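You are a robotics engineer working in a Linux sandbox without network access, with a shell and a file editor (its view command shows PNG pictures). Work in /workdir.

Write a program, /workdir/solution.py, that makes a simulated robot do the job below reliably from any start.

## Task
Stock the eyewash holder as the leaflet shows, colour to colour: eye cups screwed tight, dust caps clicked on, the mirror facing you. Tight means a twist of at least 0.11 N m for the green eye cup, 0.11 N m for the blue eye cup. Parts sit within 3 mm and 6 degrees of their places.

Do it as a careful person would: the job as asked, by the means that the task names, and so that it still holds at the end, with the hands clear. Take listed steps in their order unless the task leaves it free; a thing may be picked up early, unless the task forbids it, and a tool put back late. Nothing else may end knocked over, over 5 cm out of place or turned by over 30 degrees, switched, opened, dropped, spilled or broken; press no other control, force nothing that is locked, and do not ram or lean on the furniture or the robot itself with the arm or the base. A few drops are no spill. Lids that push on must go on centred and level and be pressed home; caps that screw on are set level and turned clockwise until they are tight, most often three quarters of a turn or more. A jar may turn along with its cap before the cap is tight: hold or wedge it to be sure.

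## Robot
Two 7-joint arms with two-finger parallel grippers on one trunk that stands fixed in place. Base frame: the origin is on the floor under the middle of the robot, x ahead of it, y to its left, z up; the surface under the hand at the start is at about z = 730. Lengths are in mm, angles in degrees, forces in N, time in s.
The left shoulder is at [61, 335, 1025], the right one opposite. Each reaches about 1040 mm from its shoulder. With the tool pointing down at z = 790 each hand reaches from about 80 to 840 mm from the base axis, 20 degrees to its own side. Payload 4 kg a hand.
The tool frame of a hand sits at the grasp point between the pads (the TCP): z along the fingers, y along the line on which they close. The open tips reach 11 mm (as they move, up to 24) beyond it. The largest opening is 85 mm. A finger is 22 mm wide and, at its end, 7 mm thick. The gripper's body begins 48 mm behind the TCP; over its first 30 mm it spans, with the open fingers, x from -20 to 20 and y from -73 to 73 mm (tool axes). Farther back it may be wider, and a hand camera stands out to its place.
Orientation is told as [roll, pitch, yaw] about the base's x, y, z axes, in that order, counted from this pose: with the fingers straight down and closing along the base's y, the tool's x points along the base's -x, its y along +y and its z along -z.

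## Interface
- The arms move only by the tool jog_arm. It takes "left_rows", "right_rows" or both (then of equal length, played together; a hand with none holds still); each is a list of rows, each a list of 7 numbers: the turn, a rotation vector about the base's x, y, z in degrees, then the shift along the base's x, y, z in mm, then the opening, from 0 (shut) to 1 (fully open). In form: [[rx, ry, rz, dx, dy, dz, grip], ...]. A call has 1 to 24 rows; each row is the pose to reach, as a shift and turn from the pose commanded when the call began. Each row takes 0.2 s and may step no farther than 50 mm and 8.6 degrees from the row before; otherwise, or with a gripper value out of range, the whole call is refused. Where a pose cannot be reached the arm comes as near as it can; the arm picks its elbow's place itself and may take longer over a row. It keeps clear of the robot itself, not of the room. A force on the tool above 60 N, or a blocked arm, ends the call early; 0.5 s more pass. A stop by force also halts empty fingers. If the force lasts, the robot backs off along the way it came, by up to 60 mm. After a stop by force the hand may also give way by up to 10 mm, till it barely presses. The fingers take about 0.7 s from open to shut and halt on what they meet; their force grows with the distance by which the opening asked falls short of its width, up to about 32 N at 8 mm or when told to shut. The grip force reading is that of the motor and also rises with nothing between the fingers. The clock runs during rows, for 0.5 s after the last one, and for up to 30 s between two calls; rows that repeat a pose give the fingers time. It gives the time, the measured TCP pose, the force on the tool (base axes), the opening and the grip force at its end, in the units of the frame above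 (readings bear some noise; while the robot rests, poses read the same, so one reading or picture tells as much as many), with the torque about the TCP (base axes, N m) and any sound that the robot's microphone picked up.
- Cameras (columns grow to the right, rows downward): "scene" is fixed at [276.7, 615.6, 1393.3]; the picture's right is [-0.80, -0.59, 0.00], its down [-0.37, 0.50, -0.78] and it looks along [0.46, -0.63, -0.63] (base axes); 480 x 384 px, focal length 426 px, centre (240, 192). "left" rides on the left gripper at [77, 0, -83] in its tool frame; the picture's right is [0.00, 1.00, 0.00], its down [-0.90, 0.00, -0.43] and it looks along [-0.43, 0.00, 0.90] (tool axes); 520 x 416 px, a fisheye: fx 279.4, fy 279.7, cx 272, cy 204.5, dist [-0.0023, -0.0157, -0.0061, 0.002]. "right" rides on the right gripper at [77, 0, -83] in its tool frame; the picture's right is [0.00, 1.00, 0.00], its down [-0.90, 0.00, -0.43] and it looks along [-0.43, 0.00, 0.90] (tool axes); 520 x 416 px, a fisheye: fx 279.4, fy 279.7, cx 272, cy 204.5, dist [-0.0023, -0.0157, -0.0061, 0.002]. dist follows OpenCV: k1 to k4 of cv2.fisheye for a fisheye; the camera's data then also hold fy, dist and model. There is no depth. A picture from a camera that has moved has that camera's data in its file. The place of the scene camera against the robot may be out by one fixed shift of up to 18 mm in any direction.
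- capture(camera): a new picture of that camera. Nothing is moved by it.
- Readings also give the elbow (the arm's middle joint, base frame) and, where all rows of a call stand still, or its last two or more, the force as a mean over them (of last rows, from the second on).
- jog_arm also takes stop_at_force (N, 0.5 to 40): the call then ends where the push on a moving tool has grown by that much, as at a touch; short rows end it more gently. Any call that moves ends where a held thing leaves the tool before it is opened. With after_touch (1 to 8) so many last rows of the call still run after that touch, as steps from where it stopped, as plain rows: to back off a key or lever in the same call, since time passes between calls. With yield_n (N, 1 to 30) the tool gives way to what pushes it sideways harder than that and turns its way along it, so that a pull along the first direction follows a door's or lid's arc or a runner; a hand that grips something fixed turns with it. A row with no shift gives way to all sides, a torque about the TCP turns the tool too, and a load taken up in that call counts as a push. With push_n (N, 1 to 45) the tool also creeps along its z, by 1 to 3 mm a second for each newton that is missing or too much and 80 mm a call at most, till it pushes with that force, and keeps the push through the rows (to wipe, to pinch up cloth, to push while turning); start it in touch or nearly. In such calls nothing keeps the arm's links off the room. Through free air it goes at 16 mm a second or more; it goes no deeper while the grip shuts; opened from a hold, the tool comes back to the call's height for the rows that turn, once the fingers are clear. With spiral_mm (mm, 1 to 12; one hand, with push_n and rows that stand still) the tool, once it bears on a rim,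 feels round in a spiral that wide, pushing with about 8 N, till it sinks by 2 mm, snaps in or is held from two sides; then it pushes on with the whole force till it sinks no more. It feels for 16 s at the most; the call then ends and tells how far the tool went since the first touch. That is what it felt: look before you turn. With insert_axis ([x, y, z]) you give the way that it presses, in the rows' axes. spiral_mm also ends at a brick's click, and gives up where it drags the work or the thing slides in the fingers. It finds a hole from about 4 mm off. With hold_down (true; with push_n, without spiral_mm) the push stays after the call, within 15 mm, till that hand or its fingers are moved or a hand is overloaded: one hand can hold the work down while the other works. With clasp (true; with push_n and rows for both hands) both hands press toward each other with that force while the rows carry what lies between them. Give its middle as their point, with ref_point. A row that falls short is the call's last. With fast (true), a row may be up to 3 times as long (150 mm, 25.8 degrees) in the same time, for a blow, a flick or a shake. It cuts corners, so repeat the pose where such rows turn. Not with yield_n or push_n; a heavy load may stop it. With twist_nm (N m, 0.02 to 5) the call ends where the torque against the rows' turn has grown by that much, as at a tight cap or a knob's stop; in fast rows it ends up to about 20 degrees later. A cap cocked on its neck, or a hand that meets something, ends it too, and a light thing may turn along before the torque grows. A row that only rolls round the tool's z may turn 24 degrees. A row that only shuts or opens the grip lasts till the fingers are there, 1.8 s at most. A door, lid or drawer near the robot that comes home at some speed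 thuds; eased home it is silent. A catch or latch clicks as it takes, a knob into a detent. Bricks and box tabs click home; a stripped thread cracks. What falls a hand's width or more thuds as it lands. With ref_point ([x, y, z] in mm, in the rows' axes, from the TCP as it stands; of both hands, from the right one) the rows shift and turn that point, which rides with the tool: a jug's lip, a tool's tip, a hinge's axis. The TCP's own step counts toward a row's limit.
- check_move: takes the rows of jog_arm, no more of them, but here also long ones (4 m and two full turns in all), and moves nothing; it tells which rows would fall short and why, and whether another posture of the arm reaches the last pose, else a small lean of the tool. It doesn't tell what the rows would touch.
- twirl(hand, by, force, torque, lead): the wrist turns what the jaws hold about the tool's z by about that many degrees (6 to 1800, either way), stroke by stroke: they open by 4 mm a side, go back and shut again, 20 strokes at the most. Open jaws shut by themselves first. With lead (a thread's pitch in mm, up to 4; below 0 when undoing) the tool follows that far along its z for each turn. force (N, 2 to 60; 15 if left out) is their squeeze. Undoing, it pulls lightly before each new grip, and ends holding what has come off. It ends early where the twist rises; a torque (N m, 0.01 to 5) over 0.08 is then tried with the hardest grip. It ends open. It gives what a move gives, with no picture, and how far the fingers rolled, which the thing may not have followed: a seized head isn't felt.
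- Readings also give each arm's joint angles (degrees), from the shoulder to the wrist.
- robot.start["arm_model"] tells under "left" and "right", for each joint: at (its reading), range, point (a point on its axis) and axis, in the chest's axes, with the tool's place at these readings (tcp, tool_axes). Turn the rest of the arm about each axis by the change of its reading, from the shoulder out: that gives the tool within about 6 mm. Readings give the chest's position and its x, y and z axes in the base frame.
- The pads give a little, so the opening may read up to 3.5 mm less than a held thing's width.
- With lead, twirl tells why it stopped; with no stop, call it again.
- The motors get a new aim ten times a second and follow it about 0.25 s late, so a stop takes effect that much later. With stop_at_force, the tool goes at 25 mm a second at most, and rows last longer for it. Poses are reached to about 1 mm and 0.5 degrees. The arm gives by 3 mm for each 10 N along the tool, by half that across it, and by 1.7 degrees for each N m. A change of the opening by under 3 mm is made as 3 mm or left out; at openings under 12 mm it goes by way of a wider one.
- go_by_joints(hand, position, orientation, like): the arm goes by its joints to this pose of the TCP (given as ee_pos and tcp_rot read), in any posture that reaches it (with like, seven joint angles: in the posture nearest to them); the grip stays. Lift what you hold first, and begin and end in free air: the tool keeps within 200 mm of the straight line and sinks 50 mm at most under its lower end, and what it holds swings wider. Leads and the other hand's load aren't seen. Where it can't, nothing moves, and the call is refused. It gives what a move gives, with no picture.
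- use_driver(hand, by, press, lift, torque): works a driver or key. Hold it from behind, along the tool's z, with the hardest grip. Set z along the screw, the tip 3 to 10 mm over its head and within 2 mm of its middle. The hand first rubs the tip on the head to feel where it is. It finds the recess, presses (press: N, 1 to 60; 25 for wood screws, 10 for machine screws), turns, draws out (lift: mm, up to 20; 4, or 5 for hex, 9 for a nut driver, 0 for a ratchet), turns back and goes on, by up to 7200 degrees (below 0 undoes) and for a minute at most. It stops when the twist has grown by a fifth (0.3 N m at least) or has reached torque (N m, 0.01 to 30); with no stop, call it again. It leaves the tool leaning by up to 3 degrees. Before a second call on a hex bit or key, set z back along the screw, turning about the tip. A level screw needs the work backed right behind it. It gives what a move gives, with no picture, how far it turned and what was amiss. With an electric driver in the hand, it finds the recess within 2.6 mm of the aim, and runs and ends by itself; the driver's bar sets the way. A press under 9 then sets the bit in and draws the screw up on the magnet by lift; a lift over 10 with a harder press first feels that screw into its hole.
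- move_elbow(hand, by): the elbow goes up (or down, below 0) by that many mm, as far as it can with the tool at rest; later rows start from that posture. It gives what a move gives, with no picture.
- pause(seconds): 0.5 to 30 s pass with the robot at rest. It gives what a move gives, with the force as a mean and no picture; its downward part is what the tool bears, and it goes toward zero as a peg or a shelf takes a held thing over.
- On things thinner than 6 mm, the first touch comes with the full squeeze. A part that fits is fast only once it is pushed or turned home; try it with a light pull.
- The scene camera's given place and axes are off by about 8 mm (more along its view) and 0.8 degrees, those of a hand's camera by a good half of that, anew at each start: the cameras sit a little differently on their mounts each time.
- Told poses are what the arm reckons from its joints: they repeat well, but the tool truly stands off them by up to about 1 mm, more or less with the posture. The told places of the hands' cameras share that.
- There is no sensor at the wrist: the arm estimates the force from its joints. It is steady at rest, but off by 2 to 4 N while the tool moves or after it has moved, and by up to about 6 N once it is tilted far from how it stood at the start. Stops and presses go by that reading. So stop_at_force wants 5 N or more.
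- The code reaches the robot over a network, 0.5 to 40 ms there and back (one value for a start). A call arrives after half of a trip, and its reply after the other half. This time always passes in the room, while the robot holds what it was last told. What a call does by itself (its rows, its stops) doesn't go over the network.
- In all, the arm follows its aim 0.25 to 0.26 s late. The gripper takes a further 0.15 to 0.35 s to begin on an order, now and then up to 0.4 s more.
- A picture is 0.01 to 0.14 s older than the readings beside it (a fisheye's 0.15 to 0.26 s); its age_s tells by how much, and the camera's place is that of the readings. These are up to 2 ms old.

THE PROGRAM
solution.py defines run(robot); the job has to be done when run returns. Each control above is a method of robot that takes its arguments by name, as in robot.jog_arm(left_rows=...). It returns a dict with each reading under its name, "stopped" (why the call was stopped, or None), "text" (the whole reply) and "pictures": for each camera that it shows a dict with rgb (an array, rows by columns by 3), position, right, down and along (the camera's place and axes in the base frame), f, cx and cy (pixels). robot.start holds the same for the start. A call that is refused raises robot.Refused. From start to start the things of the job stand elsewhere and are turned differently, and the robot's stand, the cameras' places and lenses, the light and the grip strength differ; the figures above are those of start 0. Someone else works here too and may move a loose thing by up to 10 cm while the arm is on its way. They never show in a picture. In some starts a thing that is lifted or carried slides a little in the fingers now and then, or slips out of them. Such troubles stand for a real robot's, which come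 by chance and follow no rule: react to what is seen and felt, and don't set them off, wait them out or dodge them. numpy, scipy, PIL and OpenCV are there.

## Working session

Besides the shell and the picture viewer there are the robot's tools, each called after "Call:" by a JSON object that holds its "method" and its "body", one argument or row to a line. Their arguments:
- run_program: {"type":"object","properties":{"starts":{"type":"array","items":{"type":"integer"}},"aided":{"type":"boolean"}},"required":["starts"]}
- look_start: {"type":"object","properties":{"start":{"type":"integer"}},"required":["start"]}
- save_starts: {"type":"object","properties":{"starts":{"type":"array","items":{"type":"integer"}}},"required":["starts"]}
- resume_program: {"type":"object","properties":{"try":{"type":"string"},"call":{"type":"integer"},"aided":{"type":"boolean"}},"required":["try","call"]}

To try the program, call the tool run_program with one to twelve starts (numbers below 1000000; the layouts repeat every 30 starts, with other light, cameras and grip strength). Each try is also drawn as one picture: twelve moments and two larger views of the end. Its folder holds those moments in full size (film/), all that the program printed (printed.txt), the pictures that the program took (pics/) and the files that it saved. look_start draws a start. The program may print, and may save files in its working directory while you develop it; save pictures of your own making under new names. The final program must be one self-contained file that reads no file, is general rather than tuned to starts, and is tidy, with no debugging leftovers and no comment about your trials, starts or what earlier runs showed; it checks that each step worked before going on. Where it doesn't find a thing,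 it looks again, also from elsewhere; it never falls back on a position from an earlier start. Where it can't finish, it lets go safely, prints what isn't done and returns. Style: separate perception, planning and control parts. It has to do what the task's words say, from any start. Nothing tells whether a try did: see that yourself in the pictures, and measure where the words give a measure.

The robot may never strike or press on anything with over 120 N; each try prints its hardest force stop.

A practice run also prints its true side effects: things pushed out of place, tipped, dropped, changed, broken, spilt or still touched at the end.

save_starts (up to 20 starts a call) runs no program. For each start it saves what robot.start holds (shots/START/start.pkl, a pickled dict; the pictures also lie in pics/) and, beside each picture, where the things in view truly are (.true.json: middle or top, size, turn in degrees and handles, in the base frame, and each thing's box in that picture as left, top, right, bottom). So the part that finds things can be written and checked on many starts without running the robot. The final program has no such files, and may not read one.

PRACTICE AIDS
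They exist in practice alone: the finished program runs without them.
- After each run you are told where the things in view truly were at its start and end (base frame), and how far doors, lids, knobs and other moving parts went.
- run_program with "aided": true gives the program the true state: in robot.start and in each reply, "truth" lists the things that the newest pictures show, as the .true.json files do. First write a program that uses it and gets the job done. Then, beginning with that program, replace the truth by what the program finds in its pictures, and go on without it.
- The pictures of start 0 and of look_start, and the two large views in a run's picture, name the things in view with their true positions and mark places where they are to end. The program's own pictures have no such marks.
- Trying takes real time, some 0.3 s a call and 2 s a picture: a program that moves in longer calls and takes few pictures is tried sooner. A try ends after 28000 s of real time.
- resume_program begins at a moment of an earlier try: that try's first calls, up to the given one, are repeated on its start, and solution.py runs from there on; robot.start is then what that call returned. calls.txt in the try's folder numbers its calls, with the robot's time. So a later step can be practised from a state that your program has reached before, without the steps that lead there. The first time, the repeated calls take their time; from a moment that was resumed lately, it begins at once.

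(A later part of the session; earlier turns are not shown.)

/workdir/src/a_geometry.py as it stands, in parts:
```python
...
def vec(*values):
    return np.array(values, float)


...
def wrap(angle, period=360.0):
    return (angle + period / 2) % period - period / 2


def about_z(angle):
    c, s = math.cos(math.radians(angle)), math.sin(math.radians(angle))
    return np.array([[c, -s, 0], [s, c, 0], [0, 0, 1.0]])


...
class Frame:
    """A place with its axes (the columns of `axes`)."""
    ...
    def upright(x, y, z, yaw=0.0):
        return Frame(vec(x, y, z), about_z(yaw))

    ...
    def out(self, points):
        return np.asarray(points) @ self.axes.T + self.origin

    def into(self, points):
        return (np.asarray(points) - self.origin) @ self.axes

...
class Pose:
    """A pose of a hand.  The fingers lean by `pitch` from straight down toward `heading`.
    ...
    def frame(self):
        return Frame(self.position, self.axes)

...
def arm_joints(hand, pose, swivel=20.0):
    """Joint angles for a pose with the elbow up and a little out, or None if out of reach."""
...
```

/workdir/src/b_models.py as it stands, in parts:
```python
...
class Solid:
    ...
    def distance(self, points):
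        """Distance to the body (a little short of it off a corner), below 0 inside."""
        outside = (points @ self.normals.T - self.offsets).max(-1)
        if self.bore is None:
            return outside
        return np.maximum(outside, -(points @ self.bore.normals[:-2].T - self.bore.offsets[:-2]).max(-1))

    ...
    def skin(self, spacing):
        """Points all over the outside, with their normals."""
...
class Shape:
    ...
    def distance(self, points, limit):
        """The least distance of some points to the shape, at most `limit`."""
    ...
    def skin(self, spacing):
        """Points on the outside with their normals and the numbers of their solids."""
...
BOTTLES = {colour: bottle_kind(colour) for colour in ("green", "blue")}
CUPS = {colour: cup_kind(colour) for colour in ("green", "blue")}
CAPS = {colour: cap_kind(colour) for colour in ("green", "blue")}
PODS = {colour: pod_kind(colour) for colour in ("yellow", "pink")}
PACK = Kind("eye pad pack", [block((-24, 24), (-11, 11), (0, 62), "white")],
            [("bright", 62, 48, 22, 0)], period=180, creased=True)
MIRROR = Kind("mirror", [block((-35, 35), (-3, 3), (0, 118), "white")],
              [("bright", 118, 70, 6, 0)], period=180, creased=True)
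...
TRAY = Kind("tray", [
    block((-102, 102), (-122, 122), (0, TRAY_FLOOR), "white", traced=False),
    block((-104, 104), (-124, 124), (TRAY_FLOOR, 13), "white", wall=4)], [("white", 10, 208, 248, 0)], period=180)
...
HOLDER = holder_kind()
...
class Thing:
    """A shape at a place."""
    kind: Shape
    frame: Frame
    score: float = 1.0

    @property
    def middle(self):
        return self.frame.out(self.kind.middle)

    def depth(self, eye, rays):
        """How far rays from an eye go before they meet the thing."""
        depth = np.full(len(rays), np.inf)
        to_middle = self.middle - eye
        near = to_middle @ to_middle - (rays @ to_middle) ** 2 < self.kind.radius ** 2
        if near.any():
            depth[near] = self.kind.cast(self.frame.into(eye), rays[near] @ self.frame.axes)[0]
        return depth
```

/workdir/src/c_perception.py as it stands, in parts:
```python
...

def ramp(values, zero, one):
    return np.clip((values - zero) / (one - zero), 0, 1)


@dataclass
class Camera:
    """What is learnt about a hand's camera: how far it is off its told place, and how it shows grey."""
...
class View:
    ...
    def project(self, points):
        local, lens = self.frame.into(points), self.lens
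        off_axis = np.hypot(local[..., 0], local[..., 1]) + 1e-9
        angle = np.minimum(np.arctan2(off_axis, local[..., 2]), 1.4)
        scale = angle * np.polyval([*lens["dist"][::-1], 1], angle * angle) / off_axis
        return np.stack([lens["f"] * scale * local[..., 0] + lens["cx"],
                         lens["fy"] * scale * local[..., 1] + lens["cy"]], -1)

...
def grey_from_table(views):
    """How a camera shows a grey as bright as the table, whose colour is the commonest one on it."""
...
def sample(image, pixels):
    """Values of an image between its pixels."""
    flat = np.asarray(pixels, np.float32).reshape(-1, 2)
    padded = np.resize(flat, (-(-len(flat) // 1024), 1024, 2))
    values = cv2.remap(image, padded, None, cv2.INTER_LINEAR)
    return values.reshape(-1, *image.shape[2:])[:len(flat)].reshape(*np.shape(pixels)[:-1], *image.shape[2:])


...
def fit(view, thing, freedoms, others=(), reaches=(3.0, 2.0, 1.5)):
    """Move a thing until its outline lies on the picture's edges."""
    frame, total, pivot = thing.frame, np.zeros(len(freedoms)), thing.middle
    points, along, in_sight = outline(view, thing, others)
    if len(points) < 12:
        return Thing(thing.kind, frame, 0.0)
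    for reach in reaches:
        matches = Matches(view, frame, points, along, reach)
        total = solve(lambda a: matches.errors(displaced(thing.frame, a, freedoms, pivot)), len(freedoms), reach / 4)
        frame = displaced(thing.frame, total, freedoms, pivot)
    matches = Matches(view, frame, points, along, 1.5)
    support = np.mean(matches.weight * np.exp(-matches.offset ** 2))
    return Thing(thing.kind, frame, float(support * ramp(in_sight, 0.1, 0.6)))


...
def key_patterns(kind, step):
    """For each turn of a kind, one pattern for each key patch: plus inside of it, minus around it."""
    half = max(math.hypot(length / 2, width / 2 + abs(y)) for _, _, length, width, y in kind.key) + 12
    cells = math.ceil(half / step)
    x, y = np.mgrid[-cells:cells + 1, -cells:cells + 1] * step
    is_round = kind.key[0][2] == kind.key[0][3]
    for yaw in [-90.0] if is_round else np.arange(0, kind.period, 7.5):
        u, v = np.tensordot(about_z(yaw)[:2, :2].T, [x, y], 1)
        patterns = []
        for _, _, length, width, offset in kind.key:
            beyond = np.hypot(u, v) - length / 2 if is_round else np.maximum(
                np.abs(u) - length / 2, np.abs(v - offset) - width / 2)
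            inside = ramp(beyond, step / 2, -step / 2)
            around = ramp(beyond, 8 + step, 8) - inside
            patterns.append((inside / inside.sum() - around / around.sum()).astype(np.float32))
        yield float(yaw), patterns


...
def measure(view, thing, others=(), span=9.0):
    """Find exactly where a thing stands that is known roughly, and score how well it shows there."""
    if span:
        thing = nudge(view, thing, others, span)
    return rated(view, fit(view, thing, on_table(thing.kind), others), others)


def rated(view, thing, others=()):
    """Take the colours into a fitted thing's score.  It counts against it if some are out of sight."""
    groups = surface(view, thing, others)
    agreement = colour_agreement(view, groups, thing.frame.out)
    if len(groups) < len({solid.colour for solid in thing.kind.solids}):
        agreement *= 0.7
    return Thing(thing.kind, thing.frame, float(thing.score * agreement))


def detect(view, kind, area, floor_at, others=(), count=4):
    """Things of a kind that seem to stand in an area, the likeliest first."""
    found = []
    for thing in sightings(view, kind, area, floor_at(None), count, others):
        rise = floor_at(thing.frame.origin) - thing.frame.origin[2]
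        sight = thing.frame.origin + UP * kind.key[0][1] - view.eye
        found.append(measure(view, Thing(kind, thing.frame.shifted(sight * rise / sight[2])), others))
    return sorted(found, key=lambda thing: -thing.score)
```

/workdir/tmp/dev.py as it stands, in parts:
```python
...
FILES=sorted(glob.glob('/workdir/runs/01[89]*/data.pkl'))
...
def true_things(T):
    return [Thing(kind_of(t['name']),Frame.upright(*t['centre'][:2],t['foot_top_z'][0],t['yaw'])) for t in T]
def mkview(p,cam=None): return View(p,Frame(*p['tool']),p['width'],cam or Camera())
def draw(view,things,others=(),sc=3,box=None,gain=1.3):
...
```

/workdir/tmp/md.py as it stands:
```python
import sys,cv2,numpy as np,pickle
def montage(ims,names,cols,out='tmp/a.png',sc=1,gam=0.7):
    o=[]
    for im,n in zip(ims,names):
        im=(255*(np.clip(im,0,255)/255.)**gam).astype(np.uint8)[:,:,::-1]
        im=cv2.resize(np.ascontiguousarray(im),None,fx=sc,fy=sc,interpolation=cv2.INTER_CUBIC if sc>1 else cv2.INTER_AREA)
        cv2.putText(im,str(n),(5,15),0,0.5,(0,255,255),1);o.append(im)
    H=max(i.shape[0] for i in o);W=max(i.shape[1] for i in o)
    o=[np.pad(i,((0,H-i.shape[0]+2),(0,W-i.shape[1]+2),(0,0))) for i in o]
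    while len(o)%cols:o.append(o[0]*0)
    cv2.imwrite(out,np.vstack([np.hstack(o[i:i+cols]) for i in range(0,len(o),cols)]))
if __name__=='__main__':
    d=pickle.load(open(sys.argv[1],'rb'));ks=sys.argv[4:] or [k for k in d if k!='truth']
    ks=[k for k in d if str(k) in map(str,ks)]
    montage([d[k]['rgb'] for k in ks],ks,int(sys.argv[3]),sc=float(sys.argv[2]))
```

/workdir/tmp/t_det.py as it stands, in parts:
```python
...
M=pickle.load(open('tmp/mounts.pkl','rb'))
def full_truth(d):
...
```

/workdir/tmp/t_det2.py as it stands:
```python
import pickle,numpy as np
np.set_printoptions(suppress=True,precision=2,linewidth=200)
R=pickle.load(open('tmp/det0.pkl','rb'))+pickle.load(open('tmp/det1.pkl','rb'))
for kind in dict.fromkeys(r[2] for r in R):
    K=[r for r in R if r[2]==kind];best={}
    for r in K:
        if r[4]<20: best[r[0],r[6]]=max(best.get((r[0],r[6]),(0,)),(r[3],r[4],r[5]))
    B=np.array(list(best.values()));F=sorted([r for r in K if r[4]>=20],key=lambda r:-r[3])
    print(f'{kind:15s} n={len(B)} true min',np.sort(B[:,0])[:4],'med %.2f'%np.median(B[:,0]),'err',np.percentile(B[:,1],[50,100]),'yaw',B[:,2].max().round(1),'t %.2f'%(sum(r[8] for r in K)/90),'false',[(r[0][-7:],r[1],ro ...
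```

View /workdir/tmp/a.png

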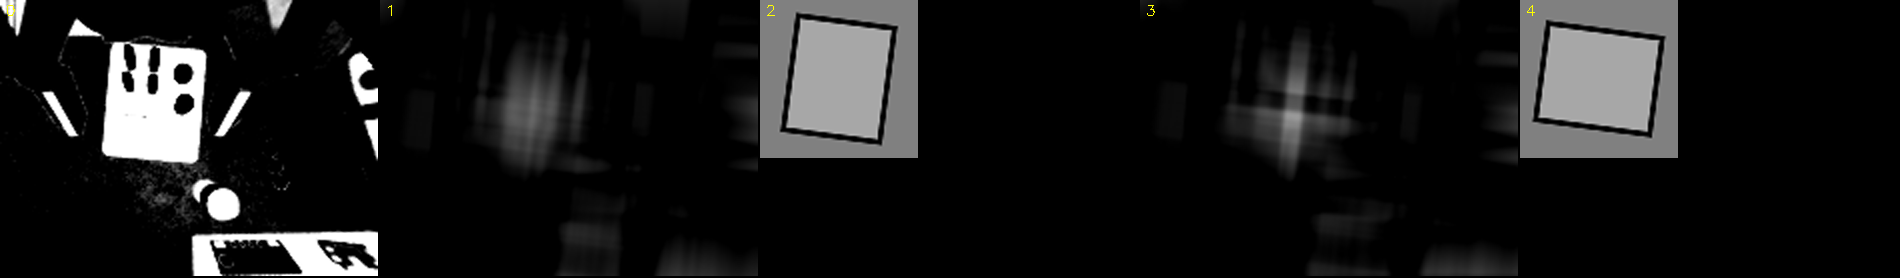

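```bash
cd /workdir; python - <<'E'
p='src/b_models.py';s=open(p).read()
s=s.replace('''    """A shape at a place."""
    kind: Shape
    frame: Frame
    score: float = 1.0
''','''    """A shape at a place.  From a picture it also has a score and the share of it that was in sight."""
    kind: Shape
    frame: Frame
    score: float = 1.0
    in_sight: float = 1.0

    @property
    def merit(self):
        return self.score * float(ramp(self.in_sight, 0.1, 0.6))

    def apart(self, other):
        return float(np.linalg.norm((self.frame.origin - other.frame.origin)[:2]))
''')
open(p,'w').write(s)
p='src/a_geometry.py';s=open(p).read()
s=s.replace('''def about_z(angle):''','''def ramp(values, zero, one):
    return np.clip((values - zero) / (one - zero), 0, 1)


def about_z(angle):''')
open(p,'w').write(s)
p='src/c_perception.py';s=open(p).read()
s=s.replace('''def ramp(values, zero, one):
    return np.clip((values - zero) / (one - zero), 0, 1)


''','')
s=s.replace("return Thing(thing.kind, frame, 0.0)","return Thing(thing.kind, frame, 0.0, 0.0)")
s=s.replace('''    support = np.mean(matches.weight * np.exp(-matches.offset ** 2))
    return Thing(thing.kind, frame, float(support * ramp(in_sight, 0.1, 0.6)))''','''    return Thing(thing.kind, frame, float(np.mean(matches.weight * np.exp(-matches.offset ** 2))), in_sight)''')
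s=s.replace('''    return Thing(thing.kind, thing.frame, float(thing.score * agreement))''','''    return replace(thing, score=float(thing.score * agreement))''')
s=s.replace("return sorted(found, key=lambda thing: -thing.score)","return sorted(found, key=lambda thing: -thing.merit)")
s=s.replace("around = ramp(beyond, 8 + step, 8) - inside","around = ramp(beyond, 8 + step, 8) - ramp(beyond, length / 40 + step / 2, length / 40 - step / 2)")
s+='''

def cross_check(views, thing, others):
    """Score a thing by all the views that should show it."""
    seen = [measure(view, thing, others, span=0) for view in views if np.linalg.norm(thing.middle - view.eye) < 520]
    weights = np.array([float(ramp(s.in_sight, 0.3, 0.8)) for s in seen])
    scores = np.array([s.score * (s.apart(thing) < 6) for s in seen])
    return Thing(thing.kind, thing.frame, float(weights @ scores / (weights.sum() + 0.5)))


def overlap(a, b):
    """Whether two things would stand in each other."""
    return b.kind.distance(b.frame.into(a.frame.out(a.kind.skin(12.0)[0])), 0.0) < -3 or (
        a.kind is b.kind and a.apart(b) < a.kind.key[0][2] * 0.7)


def search(views, kind, area, floor_at, others, count):
    """Up to `count` things of a kind in an area, by the evidence of several views."""
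    candidates = []
    for view in views:
        nearby = [(max(low, middle - 400), min(high, middle + 400)) for (low, high), middle in zip(area, view.eye)]
        if all(high - low > 30 for low, high in nearby):
            candidates += detect(view, kind, nearby, floor_at, others, count + 2)
    distinct = []
    for thing in sorted(candidates, key=lambda thing: -thing.merit):
        if thing.merit > 0.12 and not any(overlap(thing, other) for other in (*others, *distinct)):
            distinct.append(thing)
    checked = [cross_check(views, thing, others) for thing in distinct[:count + 3]]
    return sorted(checked, key=lambda thing: -thing.score)[:count]
'''
open(p,'w').write(s)
E
cat > tmp/t_sur.py <<'E'
from t_det import *
res=[];t0=time.time()
for f in FILES[int(sys.argv[1])::2]:
    d=pickle.load(open(f,'rb'));T=full_truth(d);vs=[]
    for h in 'lr':
        if (f,h) not in M: continue
        cam=Camera(M[f,h]);v=[mkview(d[h+'_'+k],cam) for k in('s0','s1','s2')];cam.grey=grey_from_table(v);vs+=v
    if len(vs)<6: continue
    trays=[];others=[]
    floor=lambda p:734. if p is None or any((np.abs(t.frame.into(p)[:2])<[104,124]).all() for t in trays) else 730.
    for kind,n in [(HOLDER,1),(TRAY,2),*[(k,1) for k in BOTTLES.values()],(MIRROR,1),(PACK,2),*[(k,4) for k in PODS.values()],*[(k,1) for k in(*CUPS.values(),*CAPS.values())]]:
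        t1=time.time()
        area=((min([t.frame.origin[0]-150 for t in trays],default=400),1000),(-600,600))
        R=search(vs,kind,area,(lambda p:730.) if kind in(TRAY,HOLDER) else floor,others,n+1)
        if kind is TRAY: trays=R[:n]
        else: others+=R[:n]
        for j,r in enumerate(R):
            e=min([(np.linalg.norm((r.frame.origin-t.frame.origin)[:2]),abs(wrap(r.frame.yaw-t.frame.yaw,kind.period or 1e-3)),i) for i,t in enumerate(T) if t.kind is kind],default=(999,0,-1))
            res.append((f[-20:-9],'all',kind.name,r.score,*e,r.frame.origin,(time.time()-t1)/len(R)*6,f,r.frame.yaw))
pickle.dump(res,open(f'tmp/det{sys.argv[1]}.pkl','wb'));print(time.time()-t0)
E
export OMP_NUM_THREADS=1 OPENBLAS_NUM_THREADS=1; (python tmp/t_sur.py 0 & python tmp/t_sur.py 1; wait); python tmp/t_det2.py
```

```text
96.62016701698303
131.7593400478363
holder          n=14 true min [0.37 0.47 0.48 0.52] med 0.59 err [1.69 3.57] yaw 0.8 t 2.99 false []
tray            n=19 true min [0.34 0.43 0.47 0.47] med 0.51 err [3.23 7.72] yaw 1.4 t 1.38 false [('start20', 'all', 0.38, 435), ('_start3', 'all', 0.35, 26), ('_start1', 'all', 0.33, 31)]
green bottle    n=14 true min [0.32 0.33 0.37 0.44] med 0.46 err [1.81 4.34] yaw 0.0 t 1.07 false [('start25', 'all', 0.35, 656), ('start20', 'all', 0.33, 454), ('start11', 'all', 0.29, 521)]
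blue bottle     n=14 true min [0.33 0.37 0.37 0.4 ] med 0.44 err [1.8  3.19] yaw 0.0 t 1.05 false [('start21', 'all', 0.13, 605), ('start10', 'all', 0.1, 74), ('start16', 'all', 0.09, 704)]
mirror          n=14 true min [0.3  0.32 0.37 0.38] med 0.47 err [2.36 9.58] yaw 2.0 t 1.34 false [('_start3', 'all', 0.31, 383), ('start11', 'all', 0.31, 370), ('start25', 'all', 0.3, 615)]
eye pad pack    n=28 true min [0.21 0.45 0.48 0.54] med 0.68 err [1.5  8.17] yaw 2.3 t 1.45 false [('_start2', 'all', 0.36, 365), ('_start4', 'all', 0.35, 137), ('_start6', 'all', 0.32, 160)]
yellow pod      n=52 true min [0.08 0.19 0.2  0.24] med 0.45 err [ 2.   12.93] yaw 28.1 t 1.67 false [('_start2', 'all', 0.16, 294), ('start10', 'all', 0.14, 386), ('_start7', 'all', 0.14, 410)]
pink pod        n=56 true min [0.13 0.15 0.26 0.27] med 0.47 err [ 1.73 12.96] yaw 17.5 t 1.54 false [('start21', 'all', 0.17, 382), ('_start1', 'all', 0.17, 366), ('_start0', 'all', 0.15, 309)]
green eye cup   n=14 true min [0.11 0.29 0.29 0.33] med 0.39 err [2.48 5.8 ] yaw 0.0 t 1.18 false [('_start2', 'all', 0.31, 277), ('start11', 'all', 0.27, 232), ('start21', 'all', 0.25, 335)]
blue eye cup    n=14 true min [0.17 0.2  0.2  0.26] med 0.27 err [3.34 9.63] yaw 0.0 t 0.39 false [('start12', 'all', 0.02, 284)]
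green dust cap  n=14 true min [0.25 0.4  0.41 0.43] med 0.49 err [1.54 5.84] yaw 0.0 t 0.67 false [('start21', 'all', 0.19, 408), ('start20', 'all', 0.16, 505), ('_start3', 'all', 0.15, 510)]
blue dust cap   n=14 true min [0.35 0.41 0.42 0.43] med 0.48 err [1.88 4.69] yaw 0.0 t 0.43 false []
```

```bash
cd /workdir; cat > tmp/v4.py <<'E'
from t_det import *
R=pickle.load(open('tmp/det0.pkl','rb'))+pickle.load(open('tmp/det1.pkl','rb'))
ims=[];ns=[]
for f in FILES:
    K=[r for r in R if r[9]==f and r[2]=='tray']
    if not K: continue
    print(f[-20:-9],[(r[7][:2].round(),round(r[10]),round(r[3],2),round(r[4])) for r in K])
    if any(r[4]>20 for r in K[:2]) and len(ims)<8:
        d=pickle.load(open(f,'rb'))
        for h in'lr':
            v=mkview(d[h+'_s0'],Camera(M[f,h]));ims.append(draw(v,[Thing(TRAY,Frame.upright(*r[7],r[10])) for r in K],sc=1,box=(60,0,420,300)));ns.append(f[-12:-9]+h)
montage(ims,ns,4,gam=1)
E
python tmp/v4.py
```

```text
/018_start0 [(array([ 658., -342.]), 78, 0.58, 1), (array([642., 308.]), 92, 0.51, 3), (array([1010.,  140.]), 2, 0.13, 402)]
/018_start7 [(array([ 551., -369.]), 86, 0.5, 5), (array([542., 258.]), 170, 0.32, 30), (array([893., 102.]), 3, 0.28, 403)]
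/019_start1 [(array([576., 356.]), 92, 0.34, 5), (array([ 540., -305.]), 170, 0.33, 31), (array([884.,   2.]), 175, 0.27, 466)]
019_start10 [(array([593., 399.]), 95, 0.48, 8), (array([ 602., -259.]), 70, 0.47, 6), (array([958., 151.]), 4, 0.26, 448)]
019_start11 [(array([544., 327.]), 99, 0.43, 1), (array([937., -13.]), 91, 0.29, 494), (array([ 558., -291.]), -3, 0.15, 26)]
019_start12 [(array([ 543., -386.]), 83, 0.48, 4), (array([549., 239.]), 171, 0.33, 32), (array([923., -14.]), 175, 0.32, 465)]
019_start16 [(array([ 645., -311.]), 89, 0.54, 5), (array([679., 312.]), 91, 0.47, 4), (array([1003.,  150.]), -3, 0.17, 361)]
/019_start2 [(array([624., 298.]), 88, 0.53, 1), (array([ 631., -237.]), 176, 0.28, 30), (array([994., 140.]), 2, 0.17, 403)]
019_start20 [(array([912.,   2.]), -2, 0.38, 435), (array([ 600., -439.]), 168, 0.33, 29), (array([545., 208.]), 0, 0.3, 30)]
019_start21 [(array([671., 359.]), 84, 0.54, 1), (array([ 617., -295.]), 104, 0.54, 1), (array([973., 203.]), 10, 0.19, 339)]
019_start25 [(array([ 542., -339.]), 83, 0.48, 1), (array([530., 228.]), 85, 0.48, 8), (array([ 937., -117.]), 90, 0.22, 453)]
/019_start3 [(array([ 530., -337.]), -1, 0.35, 26), (array([919.,  52.]), 173, 0.33, 442), (array([552., 274.]), 0, 0.26, 27)]
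/019_start4 [(array([672., 287.]), 98, 0.56, 1), (array([ 624., -314.]), 81, 0.54, 2), (array([1005.,  129.]), 6, 0.19, 369)]
/019_start6 [(array([ 611., -343.]), 87, 0.54, 5), (array([657., 276.]), 78, 0.54, 1), (array([1006., -118.]), 86, 0.23, 459)]
```

View /workdir/tmp/a.png

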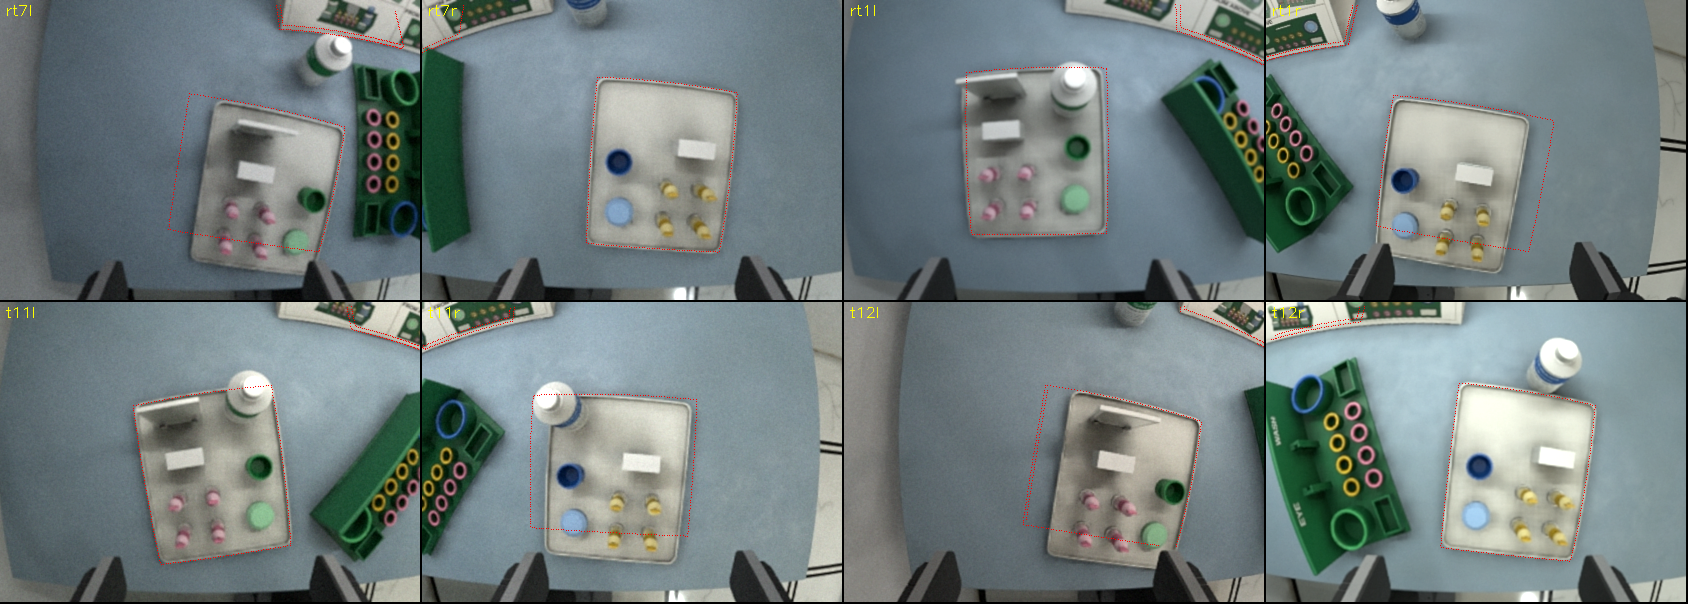

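```bash
cd /workdir; python - <<'E'
import sys;sys.path.insert(0,'tmp')
from dev import *
s=pickle.load(open('shots/0/start.pkl','rb'))
print([j['range'] for j in s['arm_model']['left']['joints']] if 'joints' in s['arm_model']['left'] else s['arm_model']['left'])
for p in (Pose(vec(587,112,810),25,58,180),Pose(vec(400,-200,950),10,30,180),Pose(vec(520,-54,800),0,25),Pose(vec(520,-112,790),0,45),Pose(vec(430,-330,796),0,25),Pose(vec(565,-54,800),0,40)): print(arm_joints('right',p))
M=pickle.load(open('tmp/mounts.pkl','rb'));ims=[]
for st,k in((3,'l_pack'),(3,'l_bottle'),(3,'l_s2'),(20,'l_c1'),(12,'l_pack'),(3,'l_h0')):
    f=f'/workdir/runs/019_start{st}/data.pkl';d=pickle.load(open(f,'rb'));v=mkview(d[k],Camera(M[f,'l']));m=[t for t in true_things(d['truth']) if t.kind is MIRROR][0]
    X,Z=np.meshgrid(np.arange(-50,50,1/3),np.arange(70,-20,-1/3));side=np.sign(m.frame.into(v.eye)[1])
    im=sample(v.rgb,v.project(m.frame.out(np.stack([X,0*X+side*6,Z],-1))))*1.3
    for z in(0,10,20,30): im[int((70-z)*3),::4]=(255,0,0)
    ims.append(im)
montage(ims,range(6),6,gam=1)
E
grep -h "joint angles" runs/011_start259/printed.txt | head -3; head -c 1500 runs/011_start259/printed.txt
```

```text
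{'at': [11.76, 42.92, -31.78, 57.8, 21.15, 84.32, 141.56], 'range': [[-175.0, 175.0], [-126.0, 126.0], [-175.0, 175.0], [2.0, 145.0], [-175.0, 175.0], [-117.0, 117.0], [-175.0, 175.0]], 'point': [[60.0, 330.0, -128.4], [61.1, 335.3, 0.0], [202.6, 312.3, 154.1], [339.4, 278.3, 310.4], [498.5, 144.8, 291.9], [581.0, 79.2, 281.4], [580.9, 79.2, 113.9]], 'axis': [[0.0, 0.0, -1.0], [0.2038, 0.979, 0.0], [0.6667, -0.1388, 0.7323], [0.5508, 0.7537, -0.3586], [0.7802, -0.6176, -0.0996], [0.6207, 0.7841, 0.0004], [-0.0003, 0.0007, -1.0]], 'slides': [False, False, False, False, False, False, False], 'tcp': [580.8, 79.3, -28.1], 'tool_axes': [[-1.0, -0.0014, 0.0003], [-0.0014, 1.0, 0.0007], [-0.0003, 0.0007, -1.0]]}
[ 32.81  56.82 -23.95 107.63 143.14  51.89  31.71]
[-55.87  14.87 -98.09 136.78  62.38  32.79 100.3 ]
[  19.92   43.02  -29.81  109.49   77.31   36.24 -106.52]
[  22.38   48.59  -27.09  129.97  125.8    56.75 -158.16]
[ -26.5    34.65  -36.02  144.74  134.71   27.98 -133.64]
[  23.09   47.36  -27.69  113.6   107.99   44.89 -135.83]
 78.2 [400.5, -200.3, 950.0] [0.0, -29.9, 10.1] F [0.2, 0.1, -1.4] T [0.09, -0.3, 0.13] w 69.9 0.0 q [-42.0, 3.8, -71.4, 135.1, 41.1, 19.4, 125.4] None {}
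 81.3 [553.0, 78.9, 846.3] [-0.1, -58.2, 24.7] F [0.1, 2.2, -3.4] T [-0.04, -0.65, -0.02] w 69.9 0.0 q [20.5, 57.7, -43.5, 116.2, 140.5, 64.5, 43.2] None {}
   >> ["right joints allow a turn about the tool's z of: [300.0, -210.0]"]
 82.2 [608.9, 102.8, 810.3] [-0.2, -58.3, 25.4] F [0.2, 2.6, -1.3] T [-0.27, -0.48, -0.03] w 69.9 0.0 q [20.3, 63.8, -40.1, 105.1, 144.7, 57.9, 46.3] None {}
   >> ["right joints allow a turn about the tool's z of: [300.0, -200.0]"]
 84.0 [608.2, 103.4, 811.1] [0.5, -58.1, 25.2] F [-2.2, 4.4, -3.7] T [0.05, -0.75, -0.23] w 49.9 25.3 q [19.9, 63.6, -40.3, 105.3, 145.1, 57.2, 46.3] None {}
   >> ["right joints allow a turn about the tool's z of: [300.0, -200.0]"]
a 86.6 [607.9, 102.5, 899.0] 9.7 [0.3, -1.2, -0.4] [-0.3, -0.11, -0.05] | [0.4, -58.0, 24.9] [-3.1, 4.1, -3.3] [-0.14, -0.69, -0.12] None []
regrip 93.3 [608.6, 102.8, 899.9] -109.9 [1.0, -0.2, 0.6] [-0.1, 0.08, -0.03] | [0.5, -58.0, 24.7] [-3.8, 4.2, -3.0] [0.0, -0.67, -0.23] None []
b 97.8 [608.0, 102.1, 898.9] 89.7 [2.2, -0.7, 4.0] [-0.24, -0.01, -0.01] | [0.2, -57.9, 25.1] [-2.9, 5.1, -3.5] [-0.22, -0.77, -0.28] None []
regrip 104.4 [608.2, 102.6, 898.2] -70.1 [2.8, 0.3, 1.4] [-0.4, 0.36, 0.08] | [0.7, -57.9, 24.6] [-2.6, 4.0, -4.0] [0.1, -0.7, -0.31] None []
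248 105.5 [608.4, 102.7, 898.1] -78.2 [0.7, 0.6, 1.6] [-0.23, 0.26, -0.21] | 
```

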